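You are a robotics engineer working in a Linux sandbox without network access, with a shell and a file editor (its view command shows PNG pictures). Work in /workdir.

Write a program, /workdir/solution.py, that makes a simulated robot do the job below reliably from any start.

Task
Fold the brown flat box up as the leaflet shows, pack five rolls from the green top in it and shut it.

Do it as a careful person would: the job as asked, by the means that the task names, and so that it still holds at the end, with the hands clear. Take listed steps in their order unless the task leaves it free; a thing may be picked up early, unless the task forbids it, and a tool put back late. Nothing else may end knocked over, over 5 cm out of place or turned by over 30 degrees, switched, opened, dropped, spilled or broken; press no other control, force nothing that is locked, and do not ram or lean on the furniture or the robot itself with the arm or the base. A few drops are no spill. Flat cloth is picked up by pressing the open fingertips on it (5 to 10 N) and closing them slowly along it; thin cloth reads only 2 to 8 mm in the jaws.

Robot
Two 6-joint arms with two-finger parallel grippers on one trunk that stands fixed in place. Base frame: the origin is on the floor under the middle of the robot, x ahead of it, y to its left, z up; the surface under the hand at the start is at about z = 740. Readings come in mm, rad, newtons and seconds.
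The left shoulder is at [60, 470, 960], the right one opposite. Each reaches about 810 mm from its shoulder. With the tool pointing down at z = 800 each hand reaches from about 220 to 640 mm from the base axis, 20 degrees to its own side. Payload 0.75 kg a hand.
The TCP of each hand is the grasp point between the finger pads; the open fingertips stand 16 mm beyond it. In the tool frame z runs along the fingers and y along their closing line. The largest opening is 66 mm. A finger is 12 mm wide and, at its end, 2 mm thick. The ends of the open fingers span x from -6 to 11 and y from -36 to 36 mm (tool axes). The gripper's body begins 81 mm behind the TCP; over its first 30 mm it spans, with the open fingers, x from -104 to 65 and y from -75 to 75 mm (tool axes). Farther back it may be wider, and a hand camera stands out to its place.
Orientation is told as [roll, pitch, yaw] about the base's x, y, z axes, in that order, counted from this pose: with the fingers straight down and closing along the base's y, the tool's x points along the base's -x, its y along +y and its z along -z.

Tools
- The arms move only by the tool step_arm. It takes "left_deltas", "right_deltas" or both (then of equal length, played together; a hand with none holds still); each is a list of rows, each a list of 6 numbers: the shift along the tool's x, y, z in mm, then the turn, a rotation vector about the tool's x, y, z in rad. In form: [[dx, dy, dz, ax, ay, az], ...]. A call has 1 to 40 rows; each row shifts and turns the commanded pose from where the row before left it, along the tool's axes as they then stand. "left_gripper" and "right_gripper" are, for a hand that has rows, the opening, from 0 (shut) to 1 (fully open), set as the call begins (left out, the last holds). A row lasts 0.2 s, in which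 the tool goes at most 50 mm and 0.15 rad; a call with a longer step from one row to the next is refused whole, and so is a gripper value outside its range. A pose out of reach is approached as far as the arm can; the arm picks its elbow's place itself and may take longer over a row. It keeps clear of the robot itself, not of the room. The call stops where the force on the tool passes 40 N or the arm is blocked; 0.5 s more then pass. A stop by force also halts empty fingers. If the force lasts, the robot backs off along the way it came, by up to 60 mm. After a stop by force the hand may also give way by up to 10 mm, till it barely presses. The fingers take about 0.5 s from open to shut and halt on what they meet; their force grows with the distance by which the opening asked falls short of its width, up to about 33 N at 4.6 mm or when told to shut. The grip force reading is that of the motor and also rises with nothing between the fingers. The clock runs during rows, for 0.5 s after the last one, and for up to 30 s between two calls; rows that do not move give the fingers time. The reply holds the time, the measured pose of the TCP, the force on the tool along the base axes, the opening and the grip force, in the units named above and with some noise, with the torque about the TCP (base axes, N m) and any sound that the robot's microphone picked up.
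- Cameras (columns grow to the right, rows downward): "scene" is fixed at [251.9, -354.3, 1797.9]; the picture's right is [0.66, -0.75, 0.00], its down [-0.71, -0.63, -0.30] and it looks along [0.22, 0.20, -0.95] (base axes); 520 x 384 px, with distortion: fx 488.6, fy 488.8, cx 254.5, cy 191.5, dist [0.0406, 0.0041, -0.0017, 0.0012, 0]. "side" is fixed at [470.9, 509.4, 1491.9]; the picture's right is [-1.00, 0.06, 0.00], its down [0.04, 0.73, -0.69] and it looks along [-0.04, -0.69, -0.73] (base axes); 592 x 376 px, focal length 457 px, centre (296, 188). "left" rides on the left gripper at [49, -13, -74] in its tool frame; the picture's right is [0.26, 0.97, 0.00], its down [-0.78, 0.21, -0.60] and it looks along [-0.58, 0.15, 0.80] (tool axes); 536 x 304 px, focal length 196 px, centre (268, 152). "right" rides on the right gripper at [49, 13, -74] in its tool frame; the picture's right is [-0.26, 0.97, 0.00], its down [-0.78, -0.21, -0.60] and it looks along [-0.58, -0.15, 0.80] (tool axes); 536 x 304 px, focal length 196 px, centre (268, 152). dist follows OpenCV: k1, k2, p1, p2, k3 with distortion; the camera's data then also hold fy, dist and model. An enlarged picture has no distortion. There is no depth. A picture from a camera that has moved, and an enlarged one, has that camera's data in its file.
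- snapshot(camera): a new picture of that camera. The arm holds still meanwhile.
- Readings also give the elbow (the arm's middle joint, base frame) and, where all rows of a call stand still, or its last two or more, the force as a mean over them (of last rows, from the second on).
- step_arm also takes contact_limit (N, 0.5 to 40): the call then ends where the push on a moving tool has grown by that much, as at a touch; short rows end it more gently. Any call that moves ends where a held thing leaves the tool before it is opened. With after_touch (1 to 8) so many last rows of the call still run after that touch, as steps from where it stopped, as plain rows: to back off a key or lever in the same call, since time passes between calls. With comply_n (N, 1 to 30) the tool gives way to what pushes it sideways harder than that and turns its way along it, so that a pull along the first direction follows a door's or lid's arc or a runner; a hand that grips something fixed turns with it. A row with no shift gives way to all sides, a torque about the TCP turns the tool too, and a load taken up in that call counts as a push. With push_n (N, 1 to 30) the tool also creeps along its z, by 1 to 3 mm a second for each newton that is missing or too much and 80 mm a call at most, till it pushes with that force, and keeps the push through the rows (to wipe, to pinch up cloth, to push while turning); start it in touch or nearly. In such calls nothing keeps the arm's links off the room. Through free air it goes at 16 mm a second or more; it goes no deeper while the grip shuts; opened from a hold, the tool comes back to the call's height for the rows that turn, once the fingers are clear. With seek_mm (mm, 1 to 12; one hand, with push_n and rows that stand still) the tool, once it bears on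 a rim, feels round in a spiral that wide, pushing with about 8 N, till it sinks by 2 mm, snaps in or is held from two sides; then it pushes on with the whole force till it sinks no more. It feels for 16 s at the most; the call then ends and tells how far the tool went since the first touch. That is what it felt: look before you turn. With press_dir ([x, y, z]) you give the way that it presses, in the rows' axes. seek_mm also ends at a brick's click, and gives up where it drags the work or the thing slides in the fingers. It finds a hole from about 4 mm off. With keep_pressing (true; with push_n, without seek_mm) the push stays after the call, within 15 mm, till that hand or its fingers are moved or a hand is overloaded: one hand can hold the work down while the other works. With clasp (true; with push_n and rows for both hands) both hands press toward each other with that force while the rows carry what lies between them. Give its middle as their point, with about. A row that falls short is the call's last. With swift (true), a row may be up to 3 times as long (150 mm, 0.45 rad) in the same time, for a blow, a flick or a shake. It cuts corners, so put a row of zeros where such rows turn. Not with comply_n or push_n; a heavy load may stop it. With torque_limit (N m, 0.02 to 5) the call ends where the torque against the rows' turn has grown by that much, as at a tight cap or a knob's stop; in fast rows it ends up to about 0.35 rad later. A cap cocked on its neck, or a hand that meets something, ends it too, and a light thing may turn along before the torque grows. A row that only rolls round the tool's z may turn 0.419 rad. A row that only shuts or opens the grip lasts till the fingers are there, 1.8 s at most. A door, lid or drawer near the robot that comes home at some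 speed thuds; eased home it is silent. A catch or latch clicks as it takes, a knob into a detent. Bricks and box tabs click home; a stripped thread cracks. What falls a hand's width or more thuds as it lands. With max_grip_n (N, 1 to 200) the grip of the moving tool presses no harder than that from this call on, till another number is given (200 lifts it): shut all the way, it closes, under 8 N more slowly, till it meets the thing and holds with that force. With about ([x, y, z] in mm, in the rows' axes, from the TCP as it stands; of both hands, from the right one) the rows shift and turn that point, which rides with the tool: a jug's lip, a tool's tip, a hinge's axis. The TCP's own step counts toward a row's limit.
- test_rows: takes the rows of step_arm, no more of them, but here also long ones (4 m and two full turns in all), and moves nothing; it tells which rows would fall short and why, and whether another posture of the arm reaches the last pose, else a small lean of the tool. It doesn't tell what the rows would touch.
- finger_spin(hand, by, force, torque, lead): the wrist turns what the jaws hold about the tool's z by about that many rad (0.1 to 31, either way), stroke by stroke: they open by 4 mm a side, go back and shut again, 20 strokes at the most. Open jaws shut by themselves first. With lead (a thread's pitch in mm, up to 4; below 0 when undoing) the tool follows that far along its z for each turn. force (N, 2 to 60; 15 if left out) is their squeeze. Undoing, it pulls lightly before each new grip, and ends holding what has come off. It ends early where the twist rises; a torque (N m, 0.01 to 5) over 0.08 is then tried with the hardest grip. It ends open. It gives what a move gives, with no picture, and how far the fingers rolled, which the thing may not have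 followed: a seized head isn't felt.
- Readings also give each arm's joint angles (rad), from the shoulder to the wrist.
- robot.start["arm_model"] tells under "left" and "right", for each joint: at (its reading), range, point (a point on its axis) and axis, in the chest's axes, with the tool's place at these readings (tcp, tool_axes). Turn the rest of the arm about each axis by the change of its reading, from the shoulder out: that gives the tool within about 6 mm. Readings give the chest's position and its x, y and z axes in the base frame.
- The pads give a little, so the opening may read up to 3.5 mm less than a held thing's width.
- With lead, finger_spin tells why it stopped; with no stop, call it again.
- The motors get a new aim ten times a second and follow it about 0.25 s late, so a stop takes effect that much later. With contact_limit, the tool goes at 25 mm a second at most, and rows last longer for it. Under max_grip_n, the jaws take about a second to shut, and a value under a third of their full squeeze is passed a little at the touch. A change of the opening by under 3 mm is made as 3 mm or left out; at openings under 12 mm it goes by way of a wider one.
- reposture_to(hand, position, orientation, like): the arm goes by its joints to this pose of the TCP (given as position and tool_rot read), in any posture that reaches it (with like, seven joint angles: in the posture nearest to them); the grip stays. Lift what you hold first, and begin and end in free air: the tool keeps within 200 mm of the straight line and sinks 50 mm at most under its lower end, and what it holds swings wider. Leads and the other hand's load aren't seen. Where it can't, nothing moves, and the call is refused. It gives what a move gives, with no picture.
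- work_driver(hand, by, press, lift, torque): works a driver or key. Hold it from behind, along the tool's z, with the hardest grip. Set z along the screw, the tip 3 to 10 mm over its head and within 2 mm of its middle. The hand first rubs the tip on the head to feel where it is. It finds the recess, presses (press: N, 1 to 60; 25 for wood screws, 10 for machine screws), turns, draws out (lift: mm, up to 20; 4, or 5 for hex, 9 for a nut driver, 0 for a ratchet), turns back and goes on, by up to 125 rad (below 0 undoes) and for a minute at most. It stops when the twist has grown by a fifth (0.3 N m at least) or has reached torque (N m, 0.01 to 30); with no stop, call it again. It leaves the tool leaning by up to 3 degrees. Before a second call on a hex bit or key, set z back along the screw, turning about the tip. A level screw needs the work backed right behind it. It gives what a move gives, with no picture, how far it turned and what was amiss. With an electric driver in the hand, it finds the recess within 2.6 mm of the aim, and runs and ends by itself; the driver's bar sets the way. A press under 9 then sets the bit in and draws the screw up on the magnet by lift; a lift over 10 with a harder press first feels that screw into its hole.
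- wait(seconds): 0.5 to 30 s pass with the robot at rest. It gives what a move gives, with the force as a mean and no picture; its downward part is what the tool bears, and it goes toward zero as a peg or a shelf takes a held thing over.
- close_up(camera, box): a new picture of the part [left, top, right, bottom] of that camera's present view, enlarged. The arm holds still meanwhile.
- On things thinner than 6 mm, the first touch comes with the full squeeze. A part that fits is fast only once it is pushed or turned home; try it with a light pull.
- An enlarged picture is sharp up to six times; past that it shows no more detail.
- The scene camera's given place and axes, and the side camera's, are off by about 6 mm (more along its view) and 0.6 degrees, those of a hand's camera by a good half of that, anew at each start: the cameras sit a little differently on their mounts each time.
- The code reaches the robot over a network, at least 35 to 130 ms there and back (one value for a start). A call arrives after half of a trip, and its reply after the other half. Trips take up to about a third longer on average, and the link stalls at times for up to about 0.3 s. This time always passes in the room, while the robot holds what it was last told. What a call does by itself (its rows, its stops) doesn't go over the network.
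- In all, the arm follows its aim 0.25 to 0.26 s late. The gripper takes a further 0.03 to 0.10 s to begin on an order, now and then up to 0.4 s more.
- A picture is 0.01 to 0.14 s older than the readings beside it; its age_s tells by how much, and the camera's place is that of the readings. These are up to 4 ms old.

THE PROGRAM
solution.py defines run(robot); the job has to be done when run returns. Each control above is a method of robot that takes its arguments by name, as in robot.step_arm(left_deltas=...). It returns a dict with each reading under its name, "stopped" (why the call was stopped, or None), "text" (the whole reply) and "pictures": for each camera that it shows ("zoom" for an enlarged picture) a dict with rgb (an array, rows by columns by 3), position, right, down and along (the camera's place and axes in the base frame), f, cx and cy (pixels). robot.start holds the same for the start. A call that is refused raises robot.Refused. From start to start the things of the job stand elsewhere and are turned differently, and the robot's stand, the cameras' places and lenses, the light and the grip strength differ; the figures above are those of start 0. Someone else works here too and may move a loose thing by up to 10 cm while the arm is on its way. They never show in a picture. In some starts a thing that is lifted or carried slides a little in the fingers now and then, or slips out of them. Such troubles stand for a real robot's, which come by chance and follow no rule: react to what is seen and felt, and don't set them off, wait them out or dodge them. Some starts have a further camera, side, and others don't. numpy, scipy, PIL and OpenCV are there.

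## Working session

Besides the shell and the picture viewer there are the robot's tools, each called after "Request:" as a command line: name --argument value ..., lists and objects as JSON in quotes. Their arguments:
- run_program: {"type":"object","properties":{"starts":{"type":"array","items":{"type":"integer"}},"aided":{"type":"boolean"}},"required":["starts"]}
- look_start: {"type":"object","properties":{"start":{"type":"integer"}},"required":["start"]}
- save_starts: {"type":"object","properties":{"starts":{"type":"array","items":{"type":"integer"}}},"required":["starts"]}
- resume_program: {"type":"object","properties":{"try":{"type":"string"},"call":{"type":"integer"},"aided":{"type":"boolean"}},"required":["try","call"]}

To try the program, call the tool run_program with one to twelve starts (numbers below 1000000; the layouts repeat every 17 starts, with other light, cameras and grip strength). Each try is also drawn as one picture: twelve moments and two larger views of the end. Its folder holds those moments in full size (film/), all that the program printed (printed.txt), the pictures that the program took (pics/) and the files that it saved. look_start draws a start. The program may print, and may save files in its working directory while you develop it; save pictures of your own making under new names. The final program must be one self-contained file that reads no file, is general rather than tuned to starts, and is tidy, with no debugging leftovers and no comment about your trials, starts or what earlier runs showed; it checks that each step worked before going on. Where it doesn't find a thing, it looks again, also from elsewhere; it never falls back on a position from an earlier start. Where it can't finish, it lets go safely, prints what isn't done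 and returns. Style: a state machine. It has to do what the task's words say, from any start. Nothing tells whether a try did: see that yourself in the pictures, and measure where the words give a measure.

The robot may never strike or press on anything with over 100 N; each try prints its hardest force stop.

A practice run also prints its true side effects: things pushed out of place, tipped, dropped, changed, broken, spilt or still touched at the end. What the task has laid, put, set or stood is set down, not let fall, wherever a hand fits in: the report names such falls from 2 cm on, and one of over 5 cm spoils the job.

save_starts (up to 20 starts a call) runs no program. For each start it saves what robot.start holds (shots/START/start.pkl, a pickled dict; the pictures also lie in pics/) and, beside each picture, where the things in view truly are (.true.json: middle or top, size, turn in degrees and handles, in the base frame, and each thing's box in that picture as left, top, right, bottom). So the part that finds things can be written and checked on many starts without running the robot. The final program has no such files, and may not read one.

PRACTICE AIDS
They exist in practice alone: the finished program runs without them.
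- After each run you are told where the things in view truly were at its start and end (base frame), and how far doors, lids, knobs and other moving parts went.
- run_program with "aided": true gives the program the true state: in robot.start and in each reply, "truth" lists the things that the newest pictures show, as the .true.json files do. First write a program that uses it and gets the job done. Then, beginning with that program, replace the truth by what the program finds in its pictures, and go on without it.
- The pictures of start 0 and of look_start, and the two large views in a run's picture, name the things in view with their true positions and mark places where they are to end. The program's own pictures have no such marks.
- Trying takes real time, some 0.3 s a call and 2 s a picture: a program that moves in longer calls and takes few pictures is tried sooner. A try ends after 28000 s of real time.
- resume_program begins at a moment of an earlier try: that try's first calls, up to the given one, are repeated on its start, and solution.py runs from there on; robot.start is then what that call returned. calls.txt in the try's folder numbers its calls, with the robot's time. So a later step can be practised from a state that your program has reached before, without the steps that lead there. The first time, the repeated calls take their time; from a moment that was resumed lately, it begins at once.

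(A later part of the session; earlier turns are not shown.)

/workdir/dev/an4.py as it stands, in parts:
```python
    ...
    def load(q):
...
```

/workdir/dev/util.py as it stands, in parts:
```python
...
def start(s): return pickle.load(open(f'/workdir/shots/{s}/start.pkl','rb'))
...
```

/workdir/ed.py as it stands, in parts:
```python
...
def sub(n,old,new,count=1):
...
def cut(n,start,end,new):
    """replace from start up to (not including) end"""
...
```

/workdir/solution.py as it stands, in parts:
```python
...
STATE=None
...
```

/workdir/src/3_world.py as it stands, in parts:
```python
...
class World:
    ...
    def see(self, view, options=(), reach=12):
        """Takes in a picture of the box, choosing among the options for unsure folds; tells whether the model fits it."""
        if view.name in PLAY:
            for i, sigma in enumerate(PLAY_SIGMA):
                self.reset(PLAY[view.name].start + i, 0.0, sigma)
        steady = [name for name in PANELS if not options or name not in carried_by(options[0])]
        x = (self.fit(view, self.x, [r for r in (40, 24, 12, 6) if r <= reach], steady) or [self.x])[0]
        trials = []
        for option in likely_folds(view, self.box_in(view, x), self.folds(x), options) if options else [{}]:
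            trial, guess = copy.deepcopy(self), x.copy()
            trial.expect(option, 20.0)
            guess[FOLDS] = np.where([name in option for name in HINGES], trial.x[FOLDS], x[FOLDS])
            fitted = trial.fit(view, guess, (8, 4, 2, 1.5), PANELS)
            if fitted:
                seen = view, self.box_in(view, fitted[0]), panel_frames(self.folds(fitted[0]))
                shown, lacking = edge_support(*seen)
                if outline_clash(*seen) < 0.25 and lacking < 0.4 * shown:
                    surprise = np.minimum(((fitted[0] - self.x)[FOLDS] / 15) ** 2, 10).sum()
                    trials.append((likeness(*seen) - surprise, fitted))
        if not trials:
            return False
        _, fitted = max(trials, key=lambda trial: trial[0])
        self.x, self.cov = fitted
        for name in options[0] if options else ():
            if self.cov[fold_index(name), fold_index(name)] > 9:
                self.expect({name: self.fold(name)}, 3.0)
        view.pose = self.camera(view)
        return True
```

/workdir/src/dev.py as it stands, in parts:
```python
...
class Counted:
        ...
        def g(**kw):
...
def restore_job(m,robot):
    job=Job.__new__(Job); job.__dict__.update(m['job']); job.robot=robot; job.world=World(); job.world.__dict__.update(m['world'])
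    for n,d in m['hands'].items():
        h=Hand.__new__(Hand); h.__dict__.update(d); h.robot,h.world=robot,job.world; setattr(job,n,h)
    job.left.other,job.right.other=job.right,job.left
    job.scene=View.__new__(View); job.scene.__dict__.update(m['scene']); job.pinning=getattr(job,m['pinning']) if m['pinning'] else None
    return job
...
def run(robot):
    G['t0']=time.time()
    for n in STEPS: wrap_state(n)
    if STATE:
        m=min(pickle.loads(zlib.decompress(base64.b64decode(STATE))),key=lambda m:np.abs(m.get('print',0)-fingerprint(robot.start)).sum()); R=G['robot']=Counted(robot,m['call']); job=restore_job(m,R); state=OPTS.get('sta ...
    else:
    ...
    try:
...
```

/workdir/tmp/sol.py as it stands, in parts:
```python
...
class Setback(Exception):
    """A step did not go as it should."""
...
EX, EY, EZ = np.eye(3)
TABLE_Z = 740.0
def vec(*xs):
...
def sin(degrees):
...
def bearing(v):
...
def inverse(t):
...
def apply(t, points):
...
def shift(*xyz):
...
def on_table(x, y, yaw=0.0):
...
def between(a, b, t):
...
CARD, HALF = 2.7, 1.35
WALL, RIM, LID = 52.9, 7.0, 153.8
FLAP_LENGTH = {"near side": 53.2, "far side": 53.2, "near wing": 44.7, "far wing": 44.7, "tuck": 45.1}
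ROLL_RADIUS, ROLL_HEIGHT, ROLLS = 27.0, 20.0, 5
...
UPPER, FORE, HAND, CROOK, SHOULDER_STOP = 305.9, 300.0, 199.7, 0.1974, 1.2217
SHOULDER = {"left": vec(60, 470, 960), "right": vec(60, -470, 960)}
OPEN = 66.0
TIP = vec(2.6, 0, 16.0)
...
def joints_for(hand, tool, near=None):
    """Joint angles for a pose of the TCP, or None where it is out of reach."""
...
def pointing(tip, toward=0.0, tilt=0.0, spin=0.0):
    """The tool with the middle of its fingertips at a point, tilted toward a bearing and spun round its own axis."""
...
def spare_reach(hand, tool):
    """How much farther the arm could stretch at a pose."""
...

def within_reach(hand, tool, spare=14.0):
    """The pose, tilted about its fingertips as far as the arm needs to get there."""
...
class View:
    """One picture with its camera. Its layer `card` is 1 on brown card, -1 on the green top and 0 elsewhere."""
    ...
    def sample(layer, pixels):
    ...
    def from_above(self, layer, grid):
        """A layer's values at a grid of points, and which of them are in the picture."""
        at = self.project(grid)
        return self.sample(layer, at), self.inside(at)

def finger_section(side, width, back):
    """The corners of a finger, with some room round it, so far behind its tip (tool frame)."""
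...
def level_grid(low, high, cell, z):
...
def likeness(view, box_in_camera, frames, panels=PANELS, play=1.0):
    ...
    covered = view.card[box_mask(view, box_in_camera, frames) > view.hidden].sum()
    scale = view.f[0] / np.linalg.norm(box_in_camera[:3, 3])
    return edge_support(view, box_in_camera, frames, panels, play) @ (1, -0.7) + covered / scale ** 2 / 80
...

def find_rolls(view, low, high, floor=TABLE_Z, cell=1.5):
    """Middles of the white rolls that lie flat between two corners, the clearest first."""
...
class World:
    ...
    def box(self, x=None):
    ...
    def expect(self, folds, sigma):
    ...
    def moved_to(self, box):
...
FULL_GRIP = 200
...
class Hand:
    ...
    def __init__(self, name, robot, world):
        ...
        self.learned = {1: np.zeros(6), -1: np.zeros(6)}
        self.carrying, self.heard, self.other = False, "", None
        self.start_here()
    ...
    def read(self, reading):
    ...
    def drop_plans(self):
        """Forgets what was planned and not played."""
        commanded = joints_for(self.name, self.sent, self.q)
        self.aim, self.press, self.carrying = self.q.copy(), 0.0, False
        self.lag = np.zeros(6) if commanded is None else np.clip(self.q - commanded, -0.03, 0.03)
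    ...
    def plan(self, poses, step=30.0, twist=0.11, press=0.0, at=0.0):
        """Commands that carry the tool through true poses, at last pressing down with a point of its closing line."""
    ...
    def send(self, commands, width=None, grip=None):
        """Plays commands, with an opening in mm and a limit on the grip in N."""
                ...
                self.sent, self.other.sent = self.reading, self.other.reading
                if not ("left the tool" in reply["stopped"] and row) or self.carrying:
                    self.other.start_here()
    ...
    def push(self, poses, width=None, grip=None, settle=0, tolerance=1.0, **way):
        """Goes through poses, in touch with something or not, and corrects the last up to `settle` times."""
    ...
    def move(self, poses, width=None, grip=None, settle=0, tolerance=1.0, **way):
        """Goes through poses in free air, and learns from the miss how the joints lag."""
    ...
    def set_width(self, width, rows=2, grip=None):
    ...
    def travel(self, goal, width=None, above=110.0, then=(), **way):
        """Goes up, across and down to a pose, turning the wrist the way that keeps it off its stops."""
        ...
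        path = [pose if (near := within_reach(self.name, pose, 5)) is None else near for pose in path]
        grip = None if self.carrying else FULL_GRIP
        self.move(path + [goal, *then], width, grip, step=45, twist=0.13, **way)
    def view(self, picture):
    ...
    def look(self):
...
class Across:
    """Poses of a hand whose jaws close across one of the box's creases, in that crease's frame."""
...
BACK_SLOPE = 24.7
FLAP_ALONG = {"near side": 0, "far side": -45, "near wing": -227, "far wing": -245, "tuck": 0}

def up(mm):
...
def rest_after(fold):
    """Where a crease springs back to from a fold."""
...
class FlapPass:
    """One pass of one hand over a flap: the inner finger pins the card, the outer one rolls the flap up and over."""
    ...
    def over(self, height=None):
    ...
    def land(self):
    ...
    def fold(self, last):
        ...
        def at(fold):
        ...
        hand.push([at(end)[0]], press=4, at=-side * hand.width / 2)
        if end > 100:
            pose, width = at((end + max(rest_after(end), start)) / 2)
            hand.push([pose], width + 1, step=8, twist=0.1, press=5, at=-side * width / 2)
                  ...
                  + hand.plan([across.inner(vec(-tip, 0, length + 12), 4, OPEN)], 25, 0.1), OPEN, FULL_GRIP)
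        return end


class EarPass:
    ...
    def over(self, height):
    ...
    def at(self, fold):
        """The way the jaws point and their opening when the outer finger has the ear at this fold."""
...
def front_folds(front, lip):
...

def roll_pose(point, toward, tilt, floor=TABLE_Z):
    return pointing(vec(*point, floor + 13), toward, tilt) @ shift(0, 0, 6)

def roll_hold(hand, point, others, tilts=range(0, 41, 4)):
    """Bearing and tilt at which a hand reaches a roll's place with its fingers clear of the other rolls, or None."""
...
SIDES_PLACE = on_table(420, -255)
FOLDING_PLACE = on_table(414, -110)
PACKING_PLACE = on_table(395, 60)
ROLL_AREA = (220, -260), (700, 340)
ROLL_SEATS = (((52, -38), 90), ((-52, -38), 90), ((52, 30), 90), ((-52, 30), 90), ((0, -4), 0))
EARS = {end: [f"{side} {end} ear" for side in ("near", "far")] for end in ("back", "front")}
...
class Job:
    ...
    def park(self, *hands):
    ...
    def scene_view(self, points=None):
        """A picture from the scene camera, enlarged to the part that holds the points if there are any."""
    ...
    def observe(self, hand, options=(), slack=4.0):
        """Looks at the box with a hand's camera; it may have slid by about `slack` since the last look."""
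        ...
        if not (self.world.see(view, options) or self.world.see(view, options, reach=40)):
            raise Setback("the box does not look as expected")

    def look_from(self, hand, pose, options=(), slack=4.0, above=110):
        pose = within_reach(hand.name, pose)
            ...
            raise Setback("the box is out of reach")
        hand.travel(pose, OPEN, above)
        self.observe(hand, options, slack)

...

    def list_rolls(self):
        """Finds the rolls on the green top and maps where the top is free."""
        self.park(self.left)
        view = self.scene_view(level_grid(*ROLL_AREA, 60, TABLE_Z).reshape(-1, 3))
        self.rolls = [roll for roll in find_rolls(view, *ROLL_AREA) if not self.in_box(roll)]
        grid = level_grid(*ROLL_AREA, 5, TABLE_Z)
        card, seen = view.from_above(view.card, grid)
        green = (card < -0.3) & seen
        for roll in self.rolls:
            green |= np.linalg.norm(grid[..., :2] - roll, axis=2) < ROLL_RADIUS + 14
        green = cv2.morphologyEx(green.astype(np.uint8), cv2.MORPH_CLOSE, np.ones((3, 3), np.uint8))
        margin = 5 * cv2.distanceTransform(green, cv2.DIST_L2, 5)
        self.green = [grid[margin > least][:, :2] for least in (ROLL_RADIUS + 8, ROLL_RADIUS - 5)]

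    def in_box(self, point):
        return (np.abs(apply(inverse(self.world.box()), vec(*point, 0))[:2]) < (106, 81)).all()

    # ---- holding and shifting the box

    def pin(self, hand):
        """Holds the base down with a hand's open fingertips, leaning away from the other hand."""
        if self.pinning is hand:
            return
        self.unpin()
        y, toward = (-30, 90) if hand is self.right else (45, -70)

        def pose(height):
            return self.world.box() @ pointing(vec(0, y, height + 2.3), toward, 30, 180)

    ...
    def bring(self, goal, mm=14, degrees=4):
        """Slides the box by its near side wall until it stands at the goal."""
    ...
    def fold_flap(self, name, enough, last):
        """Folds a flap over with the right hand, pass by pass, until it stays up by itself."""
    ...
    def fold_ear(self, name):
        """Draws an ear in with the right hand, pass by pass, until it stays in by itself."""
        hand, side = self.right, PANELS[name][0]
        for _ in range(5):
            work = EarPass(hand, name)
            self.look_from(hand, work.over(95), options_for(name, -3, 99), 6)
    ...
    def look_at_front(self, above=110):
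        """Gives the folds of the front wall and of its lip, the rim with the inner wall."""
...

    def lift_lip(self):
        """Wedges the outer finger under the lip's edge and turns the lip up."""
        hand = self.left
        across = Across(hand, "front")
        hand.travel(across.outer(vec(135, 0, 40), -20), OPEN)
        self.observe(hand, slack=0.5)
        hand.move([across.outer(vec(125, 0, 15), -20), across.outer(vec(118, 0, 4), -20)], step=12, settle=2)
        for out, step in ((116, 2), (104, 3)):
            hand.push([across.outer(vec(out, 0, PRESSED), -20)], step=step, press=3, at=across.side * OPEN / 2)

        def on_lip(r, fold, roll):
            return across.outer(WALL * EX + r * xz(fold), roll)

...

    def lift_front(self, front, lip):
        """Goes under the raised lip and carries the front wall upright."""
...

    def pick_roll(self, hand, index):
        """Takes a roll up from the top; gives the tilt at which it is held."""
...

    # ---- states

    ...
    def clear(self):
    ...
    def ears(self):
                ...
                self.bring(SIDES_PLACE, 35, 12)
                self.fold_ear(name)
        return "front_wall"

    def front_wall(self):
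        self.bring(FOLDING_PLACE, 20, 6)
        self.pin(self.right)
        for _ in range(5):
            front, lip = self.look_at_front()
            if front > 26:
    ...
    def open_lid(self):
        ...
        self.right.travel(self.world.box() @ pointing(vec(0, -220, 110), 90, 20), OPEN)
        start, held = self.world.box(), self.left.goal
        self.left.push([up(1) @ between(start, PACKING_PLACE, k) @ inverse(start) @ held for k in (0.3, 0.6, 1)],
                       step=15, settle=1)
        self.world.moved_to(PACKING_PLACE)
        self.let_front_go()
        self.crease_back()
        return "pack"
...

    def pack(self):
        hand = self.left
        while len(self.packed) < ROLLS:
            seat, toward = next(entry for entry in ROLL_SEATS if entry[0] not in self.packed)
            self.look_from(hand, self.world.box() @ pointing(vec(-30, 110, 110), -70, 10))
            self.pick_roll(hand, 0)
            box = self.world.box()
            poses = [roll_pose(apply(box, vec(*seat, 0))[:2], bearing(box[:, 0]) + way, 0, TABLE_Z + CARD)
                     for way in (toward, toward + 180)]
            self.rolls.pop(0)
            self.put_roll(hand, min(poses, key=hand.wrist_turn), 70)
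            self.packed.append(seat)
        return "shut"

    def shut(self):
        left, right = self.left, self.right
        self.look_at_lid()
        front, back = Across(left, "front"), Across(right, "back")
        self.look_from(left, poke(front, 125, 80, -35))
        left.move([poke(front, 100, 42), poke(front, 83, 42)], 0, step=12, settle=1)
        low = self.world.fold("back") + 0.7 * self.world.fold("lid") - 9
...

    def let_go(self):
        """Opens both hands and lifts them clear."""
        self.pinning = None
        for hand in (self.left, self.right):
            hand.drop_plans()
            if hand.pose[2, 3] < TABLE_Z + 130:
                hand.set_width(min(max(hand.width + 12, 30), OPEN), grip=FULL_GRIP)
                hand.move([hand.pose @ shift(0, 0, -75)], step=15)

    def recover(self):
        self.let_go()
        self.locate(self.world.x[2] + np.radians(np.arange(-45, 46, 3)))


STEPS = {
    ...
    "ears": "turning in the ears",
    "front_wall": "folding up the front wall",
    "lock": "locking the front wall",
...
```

```bash
cd /workdir; cat > tmp/t8.py <<'E'
import sys,json; sys.path.insert(0,'/workdir')
from lk import *
p=json.load(open('runs/068_start11/pics/022_zoom.json')); print({k:v for k,v in p.items() if k!='truth'})
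E
python3 tmp/t8.py | cut -c1-600; python3 - <<'E'
import sys,json,pickle; sys.path.insert(0,'/workdir')
from lk import *
p=json.load(open('runs/068_start11/pics/022_zoom.json')); p['rgb']=cv2.imread('runs/068_start11/pics/022_zoom.png')[:,:,::-1].copy()
v=View('scene',p); grid=level_grid(*ROLL_AREA,5,TABLE_Z); card,seen=v.from_above(v.card,grid)
print(np.array([[ '#' if c<-0.3 and s else ('.' if s else ' ') for c,s in zip(a[::3],b[::3])] for a,b in zip(card[::4],seen[::4])]).view('U40').ravel())
print(find_rolls(v,*ROLL_AREA))
E
sed -i 's/trial.expect(option, 20.0)/trial.expect(option, 6.0)/' src/3_world.py; ./build.py; python3 tmp/t4.py '068*' bad
```

```text
{'position': [701.1, 8.6, 2029.9], 'right': [-0.6853, 0.7283, 0.0], 'down': [0.6848, 0.6444, -0.3404], 'along': [-0.2479, -0.2333, -0.9403], 'f': 925.8, 'cx': 129.3, 'cy': 40.3, 'age_s': 0.136}
[' ....................................   ' '......................................  ' '.#...###########################....... ' '......###########################.......'
 '......###########################.......' '.......####...####..#############.......' '.......####.#..##.#..############.......' '........###...###...#############.......'
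 '.........########################.......' '.........########################.......' '..........#######################...... ' '.........##...######...##########.....  '
 '.......####.#..####..#.##########...    ' '........###...######..###########..     ' '........#########################.      ' '......##########################        '
 '....###########################         ' '.########...#################           ' '#########.#..###############            ' '##########.################             '
 '#########################               ' '####....################                ' '........##############                  ' ' .......#############                   ']
[array([346.2,  16.1]), array([462. ,  49.9]), array([343.3, -76. ]), array([ 575. , -104.8]), array([463.7, -76. ])]
068_start2 350 look_at_front:1459 True sup [152.   2.] clash 0.03 [0.2 0.1] {'inner': (10, 3)}
068_start2 377 roll_lip_over:1541 True sup [204.  29.] clash 0.01 [0. 0.] {'rim': (62, 86), 'inner': (20, 11)}
068_start8 199 fold_flap:1409 True sup [157.   7.] clash 0.11 [-1.7  6.3] {'far side': (-8, 41)}
068_start8 326 look_at_front:1459 True sup [116.   0.] clash 0.02 [-0.1 -0.3] {'rim': (9, 1), 'inner': (-5, 1)}
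068_start8 337 look_at_front:1459 True sup [120.   0.] clash 0.02 [ 0.1 -0. ] {'rim': (11, 16), 'inner': (6, 2)}
068_start8 344 look_at_front:1459 True sup [167.   0.] clash 0.04 [-0.1 -0.1] {'rim': (21, 17)}
068_start8 371 roll_lip_over:1541 True sup [177.  33.] clash 0.01 [0. 0.] {'rim': (62, 82), 'inner': (20, 10)}
140 looks 7 bad 23 s; median misfit, count [  6.  133.9]
(np.float64(0.11), '068_start2', 323, 'lift_lip:1468')
(np.float64(0.12), '068_start2', 259, 'fold_ear:1427')
(np.float64(0.13), '068_start2', 261, 'fold_ear:1432')
(np.float64(0.14), '068_start2', 377, 'roll_lip_over:1541')
(np.float64(0.18), '068_start8', 371, 'roll_lip_over:1541')
0.0
```

```bash
cd /workdir; python3 - <<'E'
import sys,json,pickle,glob; sys.path.insert(0,'/workdir')
from lk import *
for s in range(17):
    st=pickle.load(open(f'shots/{s}/start.pkl','rb')); v=View('scene',st['pictures']['scene'])
    grid=level_grid((100,-800),(900,600),5,TABLE_Z); card,seen=v.from_above(v.card,grid); g=(card<-0.3)&seen
    xs=grid[:,0,0]; ys=grid[0,:,1]
    def ymax(x): 
        r=g[int((x-100)/5)]; return int(ys[r].max()) if r.any() else None
    def ymin(x): 
        r=g[int((x-100)/5)]; return int(ys[r].min()) if r.any() else None
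    def xmin(y):
        r=g[:,int((y+800)/5)]; return int(xs[r].min()) if r.any() else None
    tr=json.load(open(glob.glob(f'shots/{s}/**/*scene*.true.json',recursive=True)[0])); tr=tr if isinstance(tr,list) else list(tr.values())[-1]
    rolls=[t['centre'][:2] for t in tr if t['name']=='roll']
    print(s,'ymax',[ymax(x) for x in (330,450,560)],'ymin',[ymin(x) for x in (330,450,560)],'xmin',[xmin(y) for y in (-400,-100,100,200)],'rolls y',sorted(int(r[1]) for r in rolls),'x',sorted(int(r[0]) for r in rolls), 'side' in st['pictures'])
E
python3 tmp/t5.py 068/8 199
```

```text
0 ymax [325, 325, 325] ymin [-545, -680, -780] xmin [245, 575, 250, 250] rolls y [9, 27, 120, 123, 140] x [327, 355, 440, 477, 566] True
1 ymax [305, 305, 305] ymin [-800, -800, -800] xmin [310, 310, 310, 345] rolls y [-44, -17, 13, 121, 134] x [351, 433, 490, 556, 578] True
2 ymax [265, 560, 265] ymin [-730, -800, -800] xmin [225, 225, 225, 225] rolls y [-24, -20, 22, 76, 82] x [310, 347, 440, 447, 556] True
3 ymax [195, 295, 360] ymin [-775, -745, -720] xmin [600, 595, 290, 350] rolls y [83, 84, 89, 168, 180] x [385, 418, 476, 556, 625] True
4 ymax [420, 370, 285] ymin [-775, -775, -780] xmin [190, 195, 200, 210] rolls y [26, 38, 123, 142, 256] x [291, 322, 460, 461, 487] True
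5 ymax [255, 160, 255] ymin [-800, -800, -800] xmin [250, 245, 250, 250] rolls y [-81, -34, -16, 76, 119] x [361, 390, 437, 506, 592] True
6 ymax [345, 585, 595] ymin [-725, -790, -750] xmin [570, 300, 300, 300] rolls y [74, 75, 76, 189, 222] x [397, 440, 495, 544, 610] True
7 ymax [435, 460, 460] ymin [-740, -705, -640] xmin [395, 625, 230, 230] rolls y [160, 164, 173, 251, 266] x [321, 328, 431, 539, 559] True
8 ymax [335, 335, 320] ymin [-710, -785, -800] xmin [230, 180, 230, 145] rolls y [22, 35, 36, 151, 164] x [309, 358, 452, 493, 541] True
9 ymax [245, 325, 325] ymin [-735, -800, -800] xmin [205, 200, 200, 200] rolls y [-58, 25, 32, 42, 132] x [289, 297, 327, 394, 534] True
10 ymax [375, 595, 375] ymin [-545, -595, -645] xmin [250, 575, 255, 250] rolls y [29, 54, 149, 167, 172] x [316, 349, 445, 456, 530] True
11 ymax [220, 220, 170] ymin [-800, -800, -800] xmin [255, 255, 255, 255] rolls y [-101, -74, -73, 18, 52] x [332, 335, 450, 453, 564] True
12 ymax [310, 315, 315] ymin [-730, -800, -800] xmin [505, 245, 245, 245] rolls y [-11, 2, 36, 84, 170] x [298, 339, 433, 454, 556] True
13 ymax [380, 375, 375] ymin [-780, -800, -795] xmin [250, 195, 240, 220] rolls y [54, 63, 81, 164, 210] x [321, 374, 406, 503, 521] True
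14 ymax [425, 425, 420] ymin [-620, -645, -605] xmin [250, 235, 230, 235] rolls y [122, 135, 142, 227, 245] x [313, 361, 395, 476, 551] True
15 ymax [205, 595, 345] ymin [-695, -730, -750] xmin [205, 620, 205, 205] rolls y [44, 80, 111, 173, 195] x [272, 274, 390, 490, 491] True
16 ymax [320, 215, 315] ymin [-800, -800, -800] xmin [285, 280, 280, 280] rolls y [-48, -17, 12, 67, 103] x [366, 370, 454, 463, 561] True
prior [ 404.  -250.7] [10.1 10.2] truth (392.0, -246.0, 741.0, -2.0, 0) {'far side': (43, 40.6)}
steady [ 387.5 -247. ] -1.8869021877716945
[(0, 1135), (3, 1121), (6, 1114), (9, 1111), (12, 1109), (15, 1109), (18, 1111), (21, 1115), (24, 1119), (27, 1135), (30, 1153), (33, 1180), (36, 1195), (39, 1202), (42, 1208), (45, 1213), (48, 1211), (51, 1204), (54, 1173), (57, 1123), (60, 1109), (63, 1098), (66, 1087), (69, 1075), (72, 1063), (75, 1050), (78, 1037), (81, 1025), (84, 1011), (87, 1011), (90, 1017), (93, 1010), (96, 1015), (99, 1014)]
{'far side': 45} -> {'far side': 43} [ 387.  -246.7] [165.   3.] 1303 0.02
{'far side': 36} -> {'far side': 43} [ 387.  -246.7] [165.   3.] 1304 0.02
{'far side': 54} -> {'far side': 43} [ 387.  -246.7] [165.   3.] 1303 0.02
{'far side': 27} -> {'far side': 43} [ 387.  -246.7] [165.   2.] 1304 0.02
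```

```bash
cd /workdir; python3 - <<'E'
from ed import *
sub(2,'''scale = view.f[0] / np.linalg.norm(box_in_camera[:3, 3])''','''scale = view.f[0] / (view.given[2, 3] - TABLE_Z)''')
sub(2,'''        return self.sample(layer, at), self.inside(at)''','''        return self.sample(layer, at), self.inside(at) & (apply(inverse(self.pose), grid)[..., 2] > 0)''')
sub(1,'''FLAP_LENGTH = {"near side": 53.2, "far side": 53.2, "near wing": 44.7, "far wing": 44.7, "tuck": 45.1}''',
 '''FLAP_LENGTH = {"near side": 53.2, "far side": 53.2, "near wing": 44.7, "far wing": 44.7, "tuck": 45.1, "rim": 57.5}''')
cut(5,'''        if end > 100:
            pose, width''','''        return end
''','''        back = max(rest_after(end), start) - 6
        for fold in np.linspace(end, back, math.ceil((end - back) / 24) + 1)[1:]:
            pose, width = at(fold)
            hand.push([pose], width + 1, FULL_GRIP, step=8, twist=0.1, press=3, at=-side * width / 2)
        hand.send(hand.plan([up(3) @ pose], 2, 0.1) + hand.plan([up(length + 14) @ pose], 25, 0.1))
''')
cut(5,'''def roll_hold(''',None,'''def roll_hold(hand, point, tilt, others, floor=TABLE_Z, fits=None):
    """The pose in which a hand, so much tilted, has a roll with its fingers clear of the other rolls, or None."""
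    if np.linalg.norm(point - SHOULDER[hand][:2]) > 600 + HAND * sin(tilt):
        return None
    outward = bearing(point - SHOULDER[hand][:2])
    for toward in outward + np.array(sorted(range(-85, 91, 5), key=abs)):
        pose = pointing(vec(*point, floor + 13), toward, tilt) @ shift(0, 0, 6)
        fingers = apply(pose, [(TIP[0], side * 39, 8) for side in (1, -1)])[:, :2]
        if (all(np.linalg.norm(fingers - other, axis=1).min() > ROLL_RADIUS + 15 for other in others)
                and (fits is None or fits(pose)) and min(spare_reach(hand, up(z) @ pose) for z in (0, 65)) > 12):
            return pose
    return None


def clear_of_walls(box, pose):
    """Whether the open fingers stay off the walls of the box as the tool comes straight down to a pose."""
    fingers = apply(inverse(box) @ pose, [finger_section(side, 62, back) for side in (1, -1) for back in (0, 25, 48)])
    return (np.abs(fingers[..., 0]) < 106).all() and (np.abs(fingers[..., 1] + 2.5) < 75).all()
''')
cut(5,'def roll_pose(','def roll_hold(','')
sub(4,'''self.carrying, self.heard, self.other = False, "", None''','''self.taken_at, self.heard, self.other = None, "", None''')
sub(4,'''self.aim, self.press, self.carrying = self.q.copy(), 0.0, False''','''self.aim, self.press = self.q.copy(), 0.0''')
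sub(4,'''and row) or self.carrying:''','''and row) or self.taken_at is not None:''')
sub(4,'''grip = None if self.carrying else FULL_GRIP''','''grip = FULL_GRIP if self.taken_at is None else None''')
sub(6,'''PACKING_PLACE = on_table(395, 60)
''','')
cut(6,'ROLL_SEATS =','EARS =','''ROLL_SEATS = ((48, -39), (-48, -39), (48, 33), (-48, 33), (0, -3))
''')
cut(6,'    def list_rolls(','    # ---- holding','''    def list_rolls(self):
        """Finds the rolls on the green top and maps where the top is free."""
        self.park()
        grid = level_grid(*ROLL_AREA, 5, TABLE_Z)
        views = self.scene_view(grid[::10, ::10].reshape(-1, 3)), self.left.look()
        self.rolls, green = [], np.zeros(grid.shape[:2], bool)
        for view in views:
            if len(self.rolls) + len(self.packed) < ROLLS:
                self.rolls += [roll for roll in find_rolls(view, *ROLL_AREA) if not self.in_box(roll)
                               and all(np.linalg.norm(roll - other) > 45 for other in self.rolls)]
            card, seen = view.from_above(view.card, grid)
            green |= (card < -0.3) & seen
        for roll in self.rolls:
            green |= np.linalg.norm(grid[..., :2] - roll, axis=2) < ROLL_RADIUS + 14
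        green = cv2.morphologyEx(green.astype(np.uint8), cv2.MORPH_CLOSE, np.ones((3, 3), np.uint8))
        margin = 5 * cv2.distanceTransform(green, cv2.DIST_L2, 5)
        self.green = [grid[margin > least][:, :2] for least in (ROLL_RADIUS + 10, ROLL_RADIUS - 2)]

    def rolls_in_box(self):
        self.look_from(self.left, self.world.box() @ pointing(vec(-40, 85, 125), -70, 5) @ shift(0, 0, 0))
        middle = self.world.x[:2]
        return [roll for roll in find_rolls(self.view, middle - 110, middle + 110, TABLE_Z + CARD, 1.0)
                if self.in_box(roll)]

    def in_box(self, point):
        return (np.abs(apply(inverse(self.world.box()), vec(*point, 0))[:2]) < (106, 81)).all()

''')
sub(6,' @ shift(0, 0, 0))',')')
sub(6,'''        self.look_from(self.left, self.world.box() @ pointing(vec(-40, 85, 125), -70, 5))
''','''        view = self.look_from(self.left, self.world.box() @ pointing(vec(-40, 85, 125), -70, 5))
''')
sub(6,'find_rolls(self.view,','find_rolls(view,')
sub(6,'''            raise Setback("the box does not look as expected")
''','''            raise Setback("the box does not look as expected")
        return view
''')
sub(6,'''        hand.travel(pose, OPEN, above)
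        self.observe(hand, options, slack)''','''        hand.travel(pose, OPEN, above)
        return self.observe(hand, options, slack)''')
cut(6,'    def lift_lip(','    def lift_front','''    def lift_lip(self):
        """Creases the lip, so that its edge stays off the top."""
        hand = self.left
        across = Across(hand, "rim")
        work = FlapPass(across, "rim")
        hand.travel(work.over(60), work.width, then=[work.over()])
        self.observe(hand, slack=0.5)
        work = FlapPass(across, "rim")
        work.land()
        self.world.expect(front_folds(0, rest_after(work.fold(62))), 10)

''')
cut(6,'    def pick_roll(','    # ---- states','''    def hold_for(self, hand, point, tilt, others):
        """The pose in which a hand has a roll at a point of the top or of the box, or None."""
        if not self.in_box(point):
            return roll_hold(hand.name, point, tilt, others)
        return roll_hold(hand.name, point, tilt, others, TABLE_Z + CARD,
                         lambda pose: clear_of_walls(self.world.box(), pose))

    def plan_carry(self, hand, roll, spots, others):
        """The least tilted poses in which to take a roll and to put it on the first of the spots within reach."""
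        for tilt in range(0, 41, 4):
            take = self.hold_for(hand, roll, tilt, others)
            for spot in () if take is None else spots:
                put = self.hold_for(hand, spot, tilt, others)
                if put is not None:
                    return take, put, spot
        raise Setback("a roll cannot be carried to its place")

    def carry(self, hand, roll, spots, others, lift):
        """Takes a roll, lifts it by so much and sets it down on one of the spots; gives that spot."""
        for _ in range(4):
            aimed, take = roll, self.plan_carry(hand, roll, spots, others)[0]
            hand.travel(up(55 if self.in_box(roll) else 45) @ take, OPEN, above=100)
            seen = [found for found in find_rolls(hand.look(), aimed - 110, aimed + 110, take[2, 3] - 23, 1.0)
                    if all(np.linalg.norm(found - other) > 25 for other in others)]
            if not seen:
                raise Setback("a roll is not where it was")
            roll = min(seen, key=lambda found: np.linalg.norm(found - aimed))
            if np.linalg.norm(roll - aimed) < 20:
                break
        take, put, spot = self.plan_carry(hand, roll, spots, others)
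        hand.move([up(22) @ take], settle=1, tolerance=2)
        hand.move([take], step=15, settle=1)
        hand.set_width(0)
        if not 48 < hand.width < 57:
            raise Setback("the roll is not in the jaws")
        hand.taken_at = take
        hand.travel(up(lift) @ put, above=lift + 23, settle=1, tolerance=2)
        self.set_down(hand, put)
        return spot

    @staticmethod
    def set_down(hand, pose):
        hand.move([up(1) @ pose], step=15, settle=1)
        hand.taken_at, held = None, hand.width > 46
        hand.set_width(60, rows=1)
        hand.move([up(70) @ pose])
        if not held:
            raise Setback("the roll has slipped from the jaws")

    def shift_roll(self, hand, index, allowed, cost):
        """Carries a roll low over the top to the best of the allowed spots that is free."""
        others = self.rolls[:index] + self.rolls[index + 1:]
        spots = [spot for area in self.green for spot in sorted(filter(allowed, area), key=cost)
                 if all(np.linalg.norm(spot - other) > 63 for other in others)]
        self.rolls[index] = self.carry(hand, self.rolls[index], spots, others, 27)

    @staticmethod
    def is_aside(point, margin=0):
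        return (point - margin > (270, 165)).all() and np.linalg.norm(point - SHOULDER["left"][:2]) + margin < 650

    def put_rolls_aside(self):
        """Brings all rolls on the top to the left, off the place where the box is folded and near the left hand."""
        for index in sorted(range(len(self.rolls)), key=lambda i: -self.rolls[i][1]):
            if self.is_aside(self.rolls[index]):
                continue
            left, right = (np.linalg.norm(self.rolls[index] - SHOULDER[name][:2]) for name in ("left", "right"))
            if left > max(right, 680):
                self.park(self.left)
                self.shift_roll(self.right, index, lambda spot: spot[0] > 330,
                                lambda spot: np.linalg.norm(spot - (380, -10)))
                self.park(self.right)
            self.shift_roll(self.left, index, lambda spot: self.is_aside(spot, 12),
                            lambda spot: 5 * abs(spot[1] - 210) + spot[0])

''')
sub(6,'''        start, held = self.world.box(), self.left.goal
        self.left.push([up(1) @ between(start, PACKING_PLACE, k) @ inverse(start) @ held for k in (0.3, 0.6, 1)],
                       step=15, settle=1)
        self.world.moved_to(PACKING_PLACE)
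''','''        start, held = self.world.box(), self.left.goal
        goal = on_table(395, min(60, *(roll[1] - 148 for roll in self.rolls)))
        self.left.push([up(1) @ between(start, goal, k) @ inverse(start) @ held for k in (0.3, 0.6, 1)],
                       step=15, settle=1)
        self.world.moved_to(goal)
''')
cut(6,'    def pack(self):','    def shut(self)','''    def pack(self):
        for _ in range(ROLLS + 3):
            inside = self.rolls_in_box()
            seats = {seat: apply(self.world.box(), vec(*seat, 0))[:2] for seat in ROLL_SEATS}
            self.packed = [seat for seat in self.packed if any(np.linalg.norm(seats[seat] - roll) < 14 for roll in inside)]
            if len(self.packed) == ROLLS:
                return "shut"
            strays = [roll for roll in inside if all(np.linalg.norm(seats[seat] - roll) >= 14 for seat in self.packed)]
            if not (strays or self.rolls):
                self.list_rolls()
            if not (strays or self.rolls):
                raise Setback("a roll is missing")
            seat = next(seat for seat in ROLL_SEATS if seat not in self.packed)
            roll = strays[0] if strays else self.rolls.pop(0)
            others = [other for other in inside + self.rolls if other is not roll]
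            self.carry(self.left, roll, [seats[seat]], others, 24 if strays else 62)
            self.packed.append(seat)
        raise Setback("the rolls do not stay in their places")

''')
cut(6,'    def let_go(self):','    def recover','''    def let_go(self):
        """Sets down what is carried, opens both hands and lifts them clear."""
        self.pinning = None
        for hand in (self.left, self.right):
            hand.drop_plans()
            back, hand.taken_at = hand.taken_at, None
            if back is not None and hand.width > 46:
                hand.travel(up(30) @ back, above=90)
                self.set_down(hand, back)
            elif hand.pose[2, 3] < TABLE_Z + 130:
                hand.set_width(min(max(hand.width + 12, 30), OPEN), grip=FULL_GRIP)
                hand.move([hand.pose @ shift(0, 0, -75)], step=15)

''')
E
./build.py; python3 tmp/t4.py '068*' bad; cat mock.py | head -80
```

```text
068_start2 377 roll_lip_over:1541 True sup [204.  29.] clash 0.01 [0. 0.] {'rim': (62, 86), 'inner': (20, 11)}
068_start8 326 look_at_front:1459 True sup [116.   0.] clash 0.02 [-0.1 -0.3] {'rim': (9, 1), 'inner': (-5, 1)}
068_start8 344 look_at_front:1459 True sup [167.   0.] clash 0.04 [-0.1 -0.1] {'rim': (21, 17)}
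068_start8 371 roll_lip_over:1541 True sup [177.  33.] clash 0.01 [0. 0.] {'rim': (62, 82), 'inner': (20, 10)}
140 looks 4 bad 26 s; median misfit, count [  6.  133.9]
(np.float64(0.11), '068_start2', 323, 'lift_lip:1468')
(np.float64(0.12), '068_start2', 259, 'fold_ear:1427')
(np.float64(0.13), '068_start2', 261, 'fold_ear:1432')
(np.float64(0.14), '068_start2', 377, 'roll_lip_over:1541')
(np.float64(0.18), '068_start8', 371, 'roll_lip_over:1541')
0.0
"""kinematic dry run: python3 mock.py START... ; catches exceptions, joint limits, near hands"""
import sys,pickle,json,glob,traceback
sys.path.insert(0,'/workdir/tmp')
import sol
from sol import *
LIM=np.array([[-3.05,3.05],[-1.81,1.2217],[0.035,3.1],[-3.05,3.05],[-1.83,2.19],[-3.05,3.05]])
def site():
    f=sys._getframe(2)
    while f.f_code.co_name in ('send','push','move','settle','set_width','travel','look_from','observe','step_arm','note','park'): f=f.f_back
    return f'{f.f_code.co_name}:{f.f_lineno}'
def seg(a,b,c,d):
    t=np.linspace(0,1,9)[:,None]; return np.linalg.norm((a+(b-a)*t)[:,None]-(c+(d-c)*t)[None],axis=2).min()
class Fake:
    class Refused(Exception): pass
    def __init__(s,k):
        s.start=pickle.load(open(f'/workdir/shots/{k}/start.pkl','rb')); s.r={k:v for k,v in s.start.items() if k!='pictures'}; s.r['stopped']=None
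        s.T={h:pose_read(s.start,h) for h in SHOULDER}; s.q={h:joints_for(h,s.T[h]) for h in SHOULDER}; s.n=0; s.notes={}
    def note(s,what,v): k=(site(),what); s.notes[k]=max(s.notes.get(k,-1e9),round(float(v),2))
    def step_arm(s,**kw):
        s.n+=1; h='left' if 'left_deltas' in kw else 'right'; o='left' if h=='right' else 'right'
        for row in kw[h+'_deltas']:
            assert np.linalg.norm(row[:3])<=50 and np.linalg.norm(row[3:])<=0.15,row
            s.T[h]=T=s.T[h]@nudge(np.array(row)); q=joints_for(h,T,s.q[h])
            if q is None: s.note('unreachable',1); continue
            if np.abs(q-s.q[h]).max()>0.5: s.note('joint jump',np.abs(q-s.q[h]).max())
            s.q[h]=q
            for j in range(6):
                over=max(LIM[j,0]-q[j],q[j]-LIM[j,1])
                if over>-0.005: s.note(f'joint{j+1} over',over)
            if T[0,3]<255 and T[2,3]<900: s.note('x<255 by',255-T[0,3])
            d=seg(*(apply(s.T[a],vec(0,0,z)) for a in (h,o) for z in (-90,-260)))
            if d<175: s.note('bodies nearer than 175 by',175-d)
        w=s.r[h+'_width']
        if h+'_gripper' in kw:
            w=kw[h+'_gripper']*66; f=site().split(':')[0]
            if w<1 and 'roll' in f and 'lip' not in f: w=52
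            if w<1 and f in('hold_front','click_tabs'): w=8
            if w<1 and f in('bring','hold_side'): w=2
        T=s.T[h]; s.r.update({h+'_position':list(T[:3,3]),h+'_tool_rot':list(Rotation.from_matrix(T[:3,:3]@DOWN).as_euler('xyz')),h+'_joint angles':np.insert(s.q[h],2,0),h+'_width':w,'heard':'click' if site().startswith('click') else ''})
        return dict(s.r)
    def snapshot(s,camera): s.n+=1; return s.start
    def close_up(s,camera,box): s.n+=1; return {'pictures':{'zoom':s.start['pictures'][camera]}}
def dry(k):
    th=[t for f in glob.glob(f'/workdir/shots/{k}/pics/*.true.json') for t in json.load(open(f))['things']]
    b=[t for t in th if t['name']=='brown flat box'][0]; rolls=[np.array(r) for r in {tuple(t['centre'][:2]) for t in th if t['name']=='roll'}]
    R=Fake(k); job=Job(R); World.see=lambda *a,**k:True; Hand.view=lambda s,p:job.scene; Hand.look=lambda s:job.scene
    Hand.friction_lag=lambda s,q,way:np.zeros(6)
    def fb(view,folds,near,yaws):
        if not job.world.x[:2].any(): return vec(*b['centre'][:2],math.radians((b['yaw']+360)%360-180)),1
        f=sys._getframe(2).f_locals
        return job.world.x[:3]+(f.get('by',0),0,0),1
    sol.find_box=fb; sol.find_rolls=lambda *a,**k:[r.copy() for r in (job.rolls or rolls)]
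    exec(open('/workdir/mock_extra.py').read(),globals(),locals())
    state='survey'
    try:
        while state!='done': state=getattr(job,state)()
    except Exception: print(k,state,traceback.format_exc()[-500:])
    return R
if __name__=='__main__':
    allnotes={}
    for k in sys.argv[1:]:
        R=dry(int(k)); print(k,'calls',R.n,end='; ')
        for key,v in R.notes.items(): allnotes.setdefault(key,[]).append((k,v))
    print()
    for key,v in allnotes.items(): print(*key,max(x[1] for x in v),'in',','.join(x[0] for x in v))
```

```bash
cd /workdir; python3 - <<'E'
from ed import *
sub(6,'((48, -39), (-48, -39), (48, 33), (-48, 33), (0, -3))','((48, -43), (-48, -43), (48, 37), (-48, 37), (0, -3))')
s=open('mock.py').read()
s=s.replace("if w<1 and 'roll' in f and 'lip' not in f: w=52","""if w<1 and f=='carry': w=52; s.held=min(s.rolls,key=lambda r:np.linalg.norm(r-s.T[h][:2,3]))
            if f=='set_down' and w>55: s.held[:]=apply(s.T[h],TIP-6*EZ)[:2]""")
s=s.replace("sol.find_rolls=lambda *a,**k:[r.copy() for r in (job.rolls or rolls)]","R.rolls=rolls; sol.find_rolls=lambda v,lo,hi,*a,**k:[r.copy() for r in rolls if (r>lo).all() and (r<hi).all()]")
open('mock.py','w').write(s)
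E
./build.py; time python3 mock.py $(seq 0 16) 2>&1 | tail -40
```

```text
  File "/workdir/tmp/sol.py", line 1702, in front_wall
    raise Setback("the front wall does not stay up")
sol.Setback: the front wall does not stay up

12 calls 286; 13 front_wall Traceback (most recent call last):
  File "/workdir/mock.py", line 57, in dry
    while state!='done': state=getattr(job,state)()
                               ~~~~~~~~~~~~~~~~~~^^
  File "/workdir/tmp/sol.py", line 1702, in front_wall
    raise Setback("the front wall does not stay up")
sol.Setback: the front wall does not stay up

13 calls 286; 14 front_wall Traceback (most recent call last):
  File "/workdir/mock.py", line 57, in dry
    while state!='done': state=getattr(job,state)()
                               ~~~~~~~~~~~~~~~~~~^^
  File "/workdir/tmp/sol.py", line 1702, in front_wall
    raise Setback("the front wall does not stay up")
sol.Setback: the front wall does not stay up

14 calls 273; 15 front_wall Traceback (most recent call last):
  File "/workdir/mock.py", line 57, in dry
    while state!='done': state=getattr(job,state)()
                               ~~~~~~~~~~~~~~~~~~^^
  File "/workdir/tmp/sol.py", line 1702, in front_wall
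    raise Setback("the front wall does not stay up")
sol.Setback: the front wall does not stay up

15 calls 273; 16 front_wall Traceback (most recent call last):
  File "/workdir/mock.py", line 57, in dry
    while state!='done': state=getattr(job,state)()
                               ~~~~~~~~~~~~~~~~~~^^
  File "/workdir/tmp/sol.py", line 1702, in front_wall
    raise Setback("the front wall does not stay up")
sol.Setback: the front wall does not stay up

16 calls 294; 
fold:1064 joint2 over 0.04 in 0,1,2,3,4,6,7,8,9,10,12,13,14,15,16
carry:1613 joint jump 1.46 in 1
calibrate:1300 x<255 by 2.53 in 11
real	0m28.541s
user	0m28.655s
sys	0m0.066s
```

```bash
cd /workdir; python3 - <<'E'
from ed import *
cut(6,'    def lift_lip(','    def lift_front','')
sub(5,'"tuck": 0}','"tuck": 0, "rim": 0}')
sub(6,'''                self.fold_ear(name)
        return "front_wall"
''','''                self.fold_ear(name)
        return "lip"

    def lip(self):
        self.bring(SIDES_PLACE, 35, 12)
        self.fold_flap("rim", 20, 64)
        return "front_wall"
''')
cut(6,'''        for _ in range(5):
            front, lip = self.look_at_front()''','''        raise Setback("the front wall does not stay up")''','''        for _ in range(4):
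            front, lip = self.look_at_front()
            if front > 26:
                return "lock"
            self.lift_front(front, max(lip, 15))
''')
sub(6,'''    "front_wall": "folding''','''    "lip": "creasing the front wall's lip",
    "front_wall": "folding''')
E
./build.py; time python3 mock.py $(seq 0 16) 2>&1 | tail -40
```

```text
0 calls 584; 1 calls 594; 2 calls 579; 3 calls 563; 4 calls 576; 5 clear olls[index] = self.carry(hand, self.rolls[index], spots, others, 27)
                        ~~~~~~~~~~^^^^^^^^^^^^^^^^^^^^^^^^^^^^^^^^^^^^^^^^^^^^
  File "/workdir/tmp/sol.py", line 1586, in carry
    aimed, take = roll, self.plan_carry(hand, roll, spots, others)[0]
                        ~~~~~~~~~~~~~~~^^^^^^^^^^^^^^^^^^^^^^^^^^^
  File "/workdir/tmp/sol.py", line 1581, in plan_carry
    raise Setback("a roll cannot be carried to its place")
sol.Setback: a roll cannot be carried to its place

5 calls 36; 6 calls 563; 7 calls 555; 8 calls 578; 9 calls 584; 10 calls 568; 11 clear olls[index] = self.carry(hand, self.rolls[index], spots, others, 27)
                        ~~~~~~~~~~^^^^^^^^^^^^^^^^^^^^^^^^^^^^^^^^^^^^^^^^^^^^
  File "/workdir/tmp/sol.py", line 1586, in carry
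    aimed, take = roll, self.plan_carry(hand, roll, spots, others)[0]
                        ~~~~~~~~~~~~~~~^^^^^^^^^^^^^^^^^^^^^^^^^^^
  File "/workdir/tmp/sol.py", line 1581, in plan_carry
    raise Setback("a roll cannot be carried to its place")
sol.Setback: a roll cannot be carried to its place

11 calls 54; 12 calls 576; 13 calls 576; 14 calls 563; 15 calls 563; 16 calls 584; 
sweep_ear:1461 bodies nearer than 175 by 16.39 in 0,1,2,3,4,6,7,8,9,10,12,13,14,15,16
sweep_ear:1462 bodies nearer than 175 by 18.54 in 0,1,2,3,4,6,7,8,9,10,12,13,14,15,16
sweep_ear:1464 bodies nearer than 175 by 16.39 in 0,1,2,3,4,6,7,8,9,10,12,13,14,15,16
carry:1602 joint jump 1.46 in 1
calibrate:1300 x<255 by 2.53 in 11
real	0m47.407s
user	0m47.532s
sys	0m0.045s
```

```bash
cd /workdir; python3 - <<'E'
from ed import *
sub(5,'''and min(spare_reach(hand, up(z) @ pose) for z in (0, 65)) > 12):''','''and all(is_handy(hand, up(z) @ pose) for z in (0, 65))):''')
sub(1,'''def within_reach(''','''def is_handy(hand, tool):
    """Whether the arm reaches a pose with some room and with its wrist bent."""
    return spare_reach(hand, tool) > 12 and joints_for(hand, tool)[4] > 0.15


def within_reach(''')
sub('dev','    if STATE:\n','    if STATE and robot.start.get("t",1)>0:\n')
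sub('dev','h.robot,h.world=robot,job.world;','h.robot,h.world=robot,job.world; h.__dict__.setdefault("taken_at",None);')
E
./build.py; python3 mock.py 1 3 6 | tail; ./build.py dev 68/2@lid_flaps 68/8@lid_flaps truth=1 setbacks=0
```

```text
1 calls 594; 3 calls 563; 6 calls 563; 
set_down:1616 joint jump 0.77 in 1
sweep_ear:1466 bodies nearer than 175 by 16.39 in 1,3,6
sweep_ear:1467 bodies nearer than 175 by 18.54 in 1,3,6
sweep_ear:1469 bodies nearer than 175 by 16.39 in 1,3,6
resume 068_start2 lid_flaps.394 394
resume 068_start8 lid_flaps.389 389
```

Request:
resume_program --try "068_start2" --call 394 --aided true

```text
start 2: the program ran to its end; ended at 1144 s after 360 calls; force stops 0; side effects: none; picture: runs/069_start2/film.png
truly, at the start (base frame, mm): brown flat box middle [435.0, -249.0, 741.0], turned 179.0 degrees; roll middle [347.0, 76.0, 750.0], turned -33.0 degrees; brown flat box inside top [435.0, -250.0, 743.0], turned 179.0 degrees; roll middle [310.0, -24.0, 750.0], turned -65.0 degrees; roll middle [440.0, -20.0, 750.0], turned 10.0 degrees; roll middle [447.0, 82.0, 750.0], turned 29.0 degrees; roll middle [556.0, 22.0, 750.0], turned 82.0 degrees; brown flat box right side middle [302.0, -246.0, 741.0], turned to 0.0 degrees (shut 90.0, open 0.0); brown flat box front wall middle [437.0, -140.0, 741.0], turned to -0.0 degrees (shut 90.0, open 0.0); brown flat box back wall middle [433.0, -357.0, 741.0], turned to -0.0 degrees (shut 90.0, open 0.0); brown flat box right front ear middle [304.0, -139.0, 741.0], turned to -0.0 degrees (shut 90.0, open 0.0); brown flat box wall top middle [438.0, -111.0, 741.0], turned to -0.0 degrees (shut 90.0, open 0.0); brown flat box right back ear middle [300.0, -354.0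, 741.0], turned to 0.0 degrees (shut 90.0, open 0.0); brown flat box inner wall middle [438.0, -81.0, 741.0], turned to -0.0 degrees (shut 90.0, open 0.0); brown flat box left side middle [568.0, -251.0, 741.0], turned to 0.0 degrees (shut 90.0, open 0.0); brown flat box left front ear middle [570.0, -144.0, 741.0], turned to -0.0 degrees (shut 90.0, open 0.0)
truly, at the end (base frame, mm): brown flat box middle [400.0, 61.0, 741.0], turned -180.0 degrees; roll middle [347.0, 17.0, 753.0], turned -11.0 degrees; roll middle [449.0, 99.0, 753.0], turned 36.0 degrees; roll middle [352.0, 100.0, 753.0], turned -26.0 degrees; hinge pin middle [389.0, 522.0, 759.0], turned -90.0 degrees; hinge pin middle [427.0, 522.0, 759.0], turned -90.0 degrees; hinge pin middle [465.0, 522.0, 759.0], turned -90.0 degrees; pin rest middle [445.0, 525.0, 750.0], turned -90.0 degrees; hinge pin middle [503.0, 522.0, 759.0], turned -90.0 degrees; brown flat box wall top middle [399.0, 139.0, 795.0], turned to 83.3 degrees (shut 90.0, open 0.0); brown flat box right front ear middle [322.0, 139.0, 768.0], turned to 89.6 degrees (shut 90.0, open 0.0); brown flat box front wall middle [399.0, 143.0, 768.0], turned to 89.5 degrees (shut 90.0, open 0.0); brown flat box inner wall middle [399.0, 136.0, 769.0], turned to 95.9 degrees (shut 90.0, open 0.0); brown flat box lid flap middle [399.0, 131.0, 766.0], turned to 85.1 degrees (shut 90.0, open 0.0); brown flat box left front ear middle [477.0, 140.0, 768.0], turned to 89.6 degrees (shut 90.0, open 0.0); brown flat box right side middle [293.0, 60.0, 768.0], turned to 89.7 degrees (shut 90.0, open 0.0)
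truly, parts that move: brown flat box right side turns from 90 (shut) to 0 (open) degrees: 0 at the start, 0 to 140.1 on the way, 89.7 at the end; brown flat box front wall turns from 90 (shut) to 0 (open) degrees: -0 at the start, -0 to 92 on the way, 89.5 at the end; brown flat box back wall turns from 90 (shut) to 0 (open) degrees: -0 at the start, -2.8 to 90.5 on the way, 87.7 at the end; brown flat box right front ear turns from 90 (shut) to 0 (open) degrees: -0 at the start, -11.1 to 116 on the way, 89.6 at the end; brown flat box wall top turns from 90 (shut) to 0 (open) degrees: -0 at the start, -0.2 to 97.4 on the way, 83.3 at the end; brown flat box right back ear turns from 90 (shut) to 0 (open) degrees: 0 at the start, -11 to 169.3 on the way, 89.5 at the end; brown flat box inner wall turns from 90 (shut) to 0 (open) degrees: -0 at the start, -0.1 to 109.3 on the way, 95.9 at the end; brown flat box left side turns from 90 (shut) to 0 (open) degrees: 0 at the start, 0 to 140.2 on the way, 89.6 at the end
```

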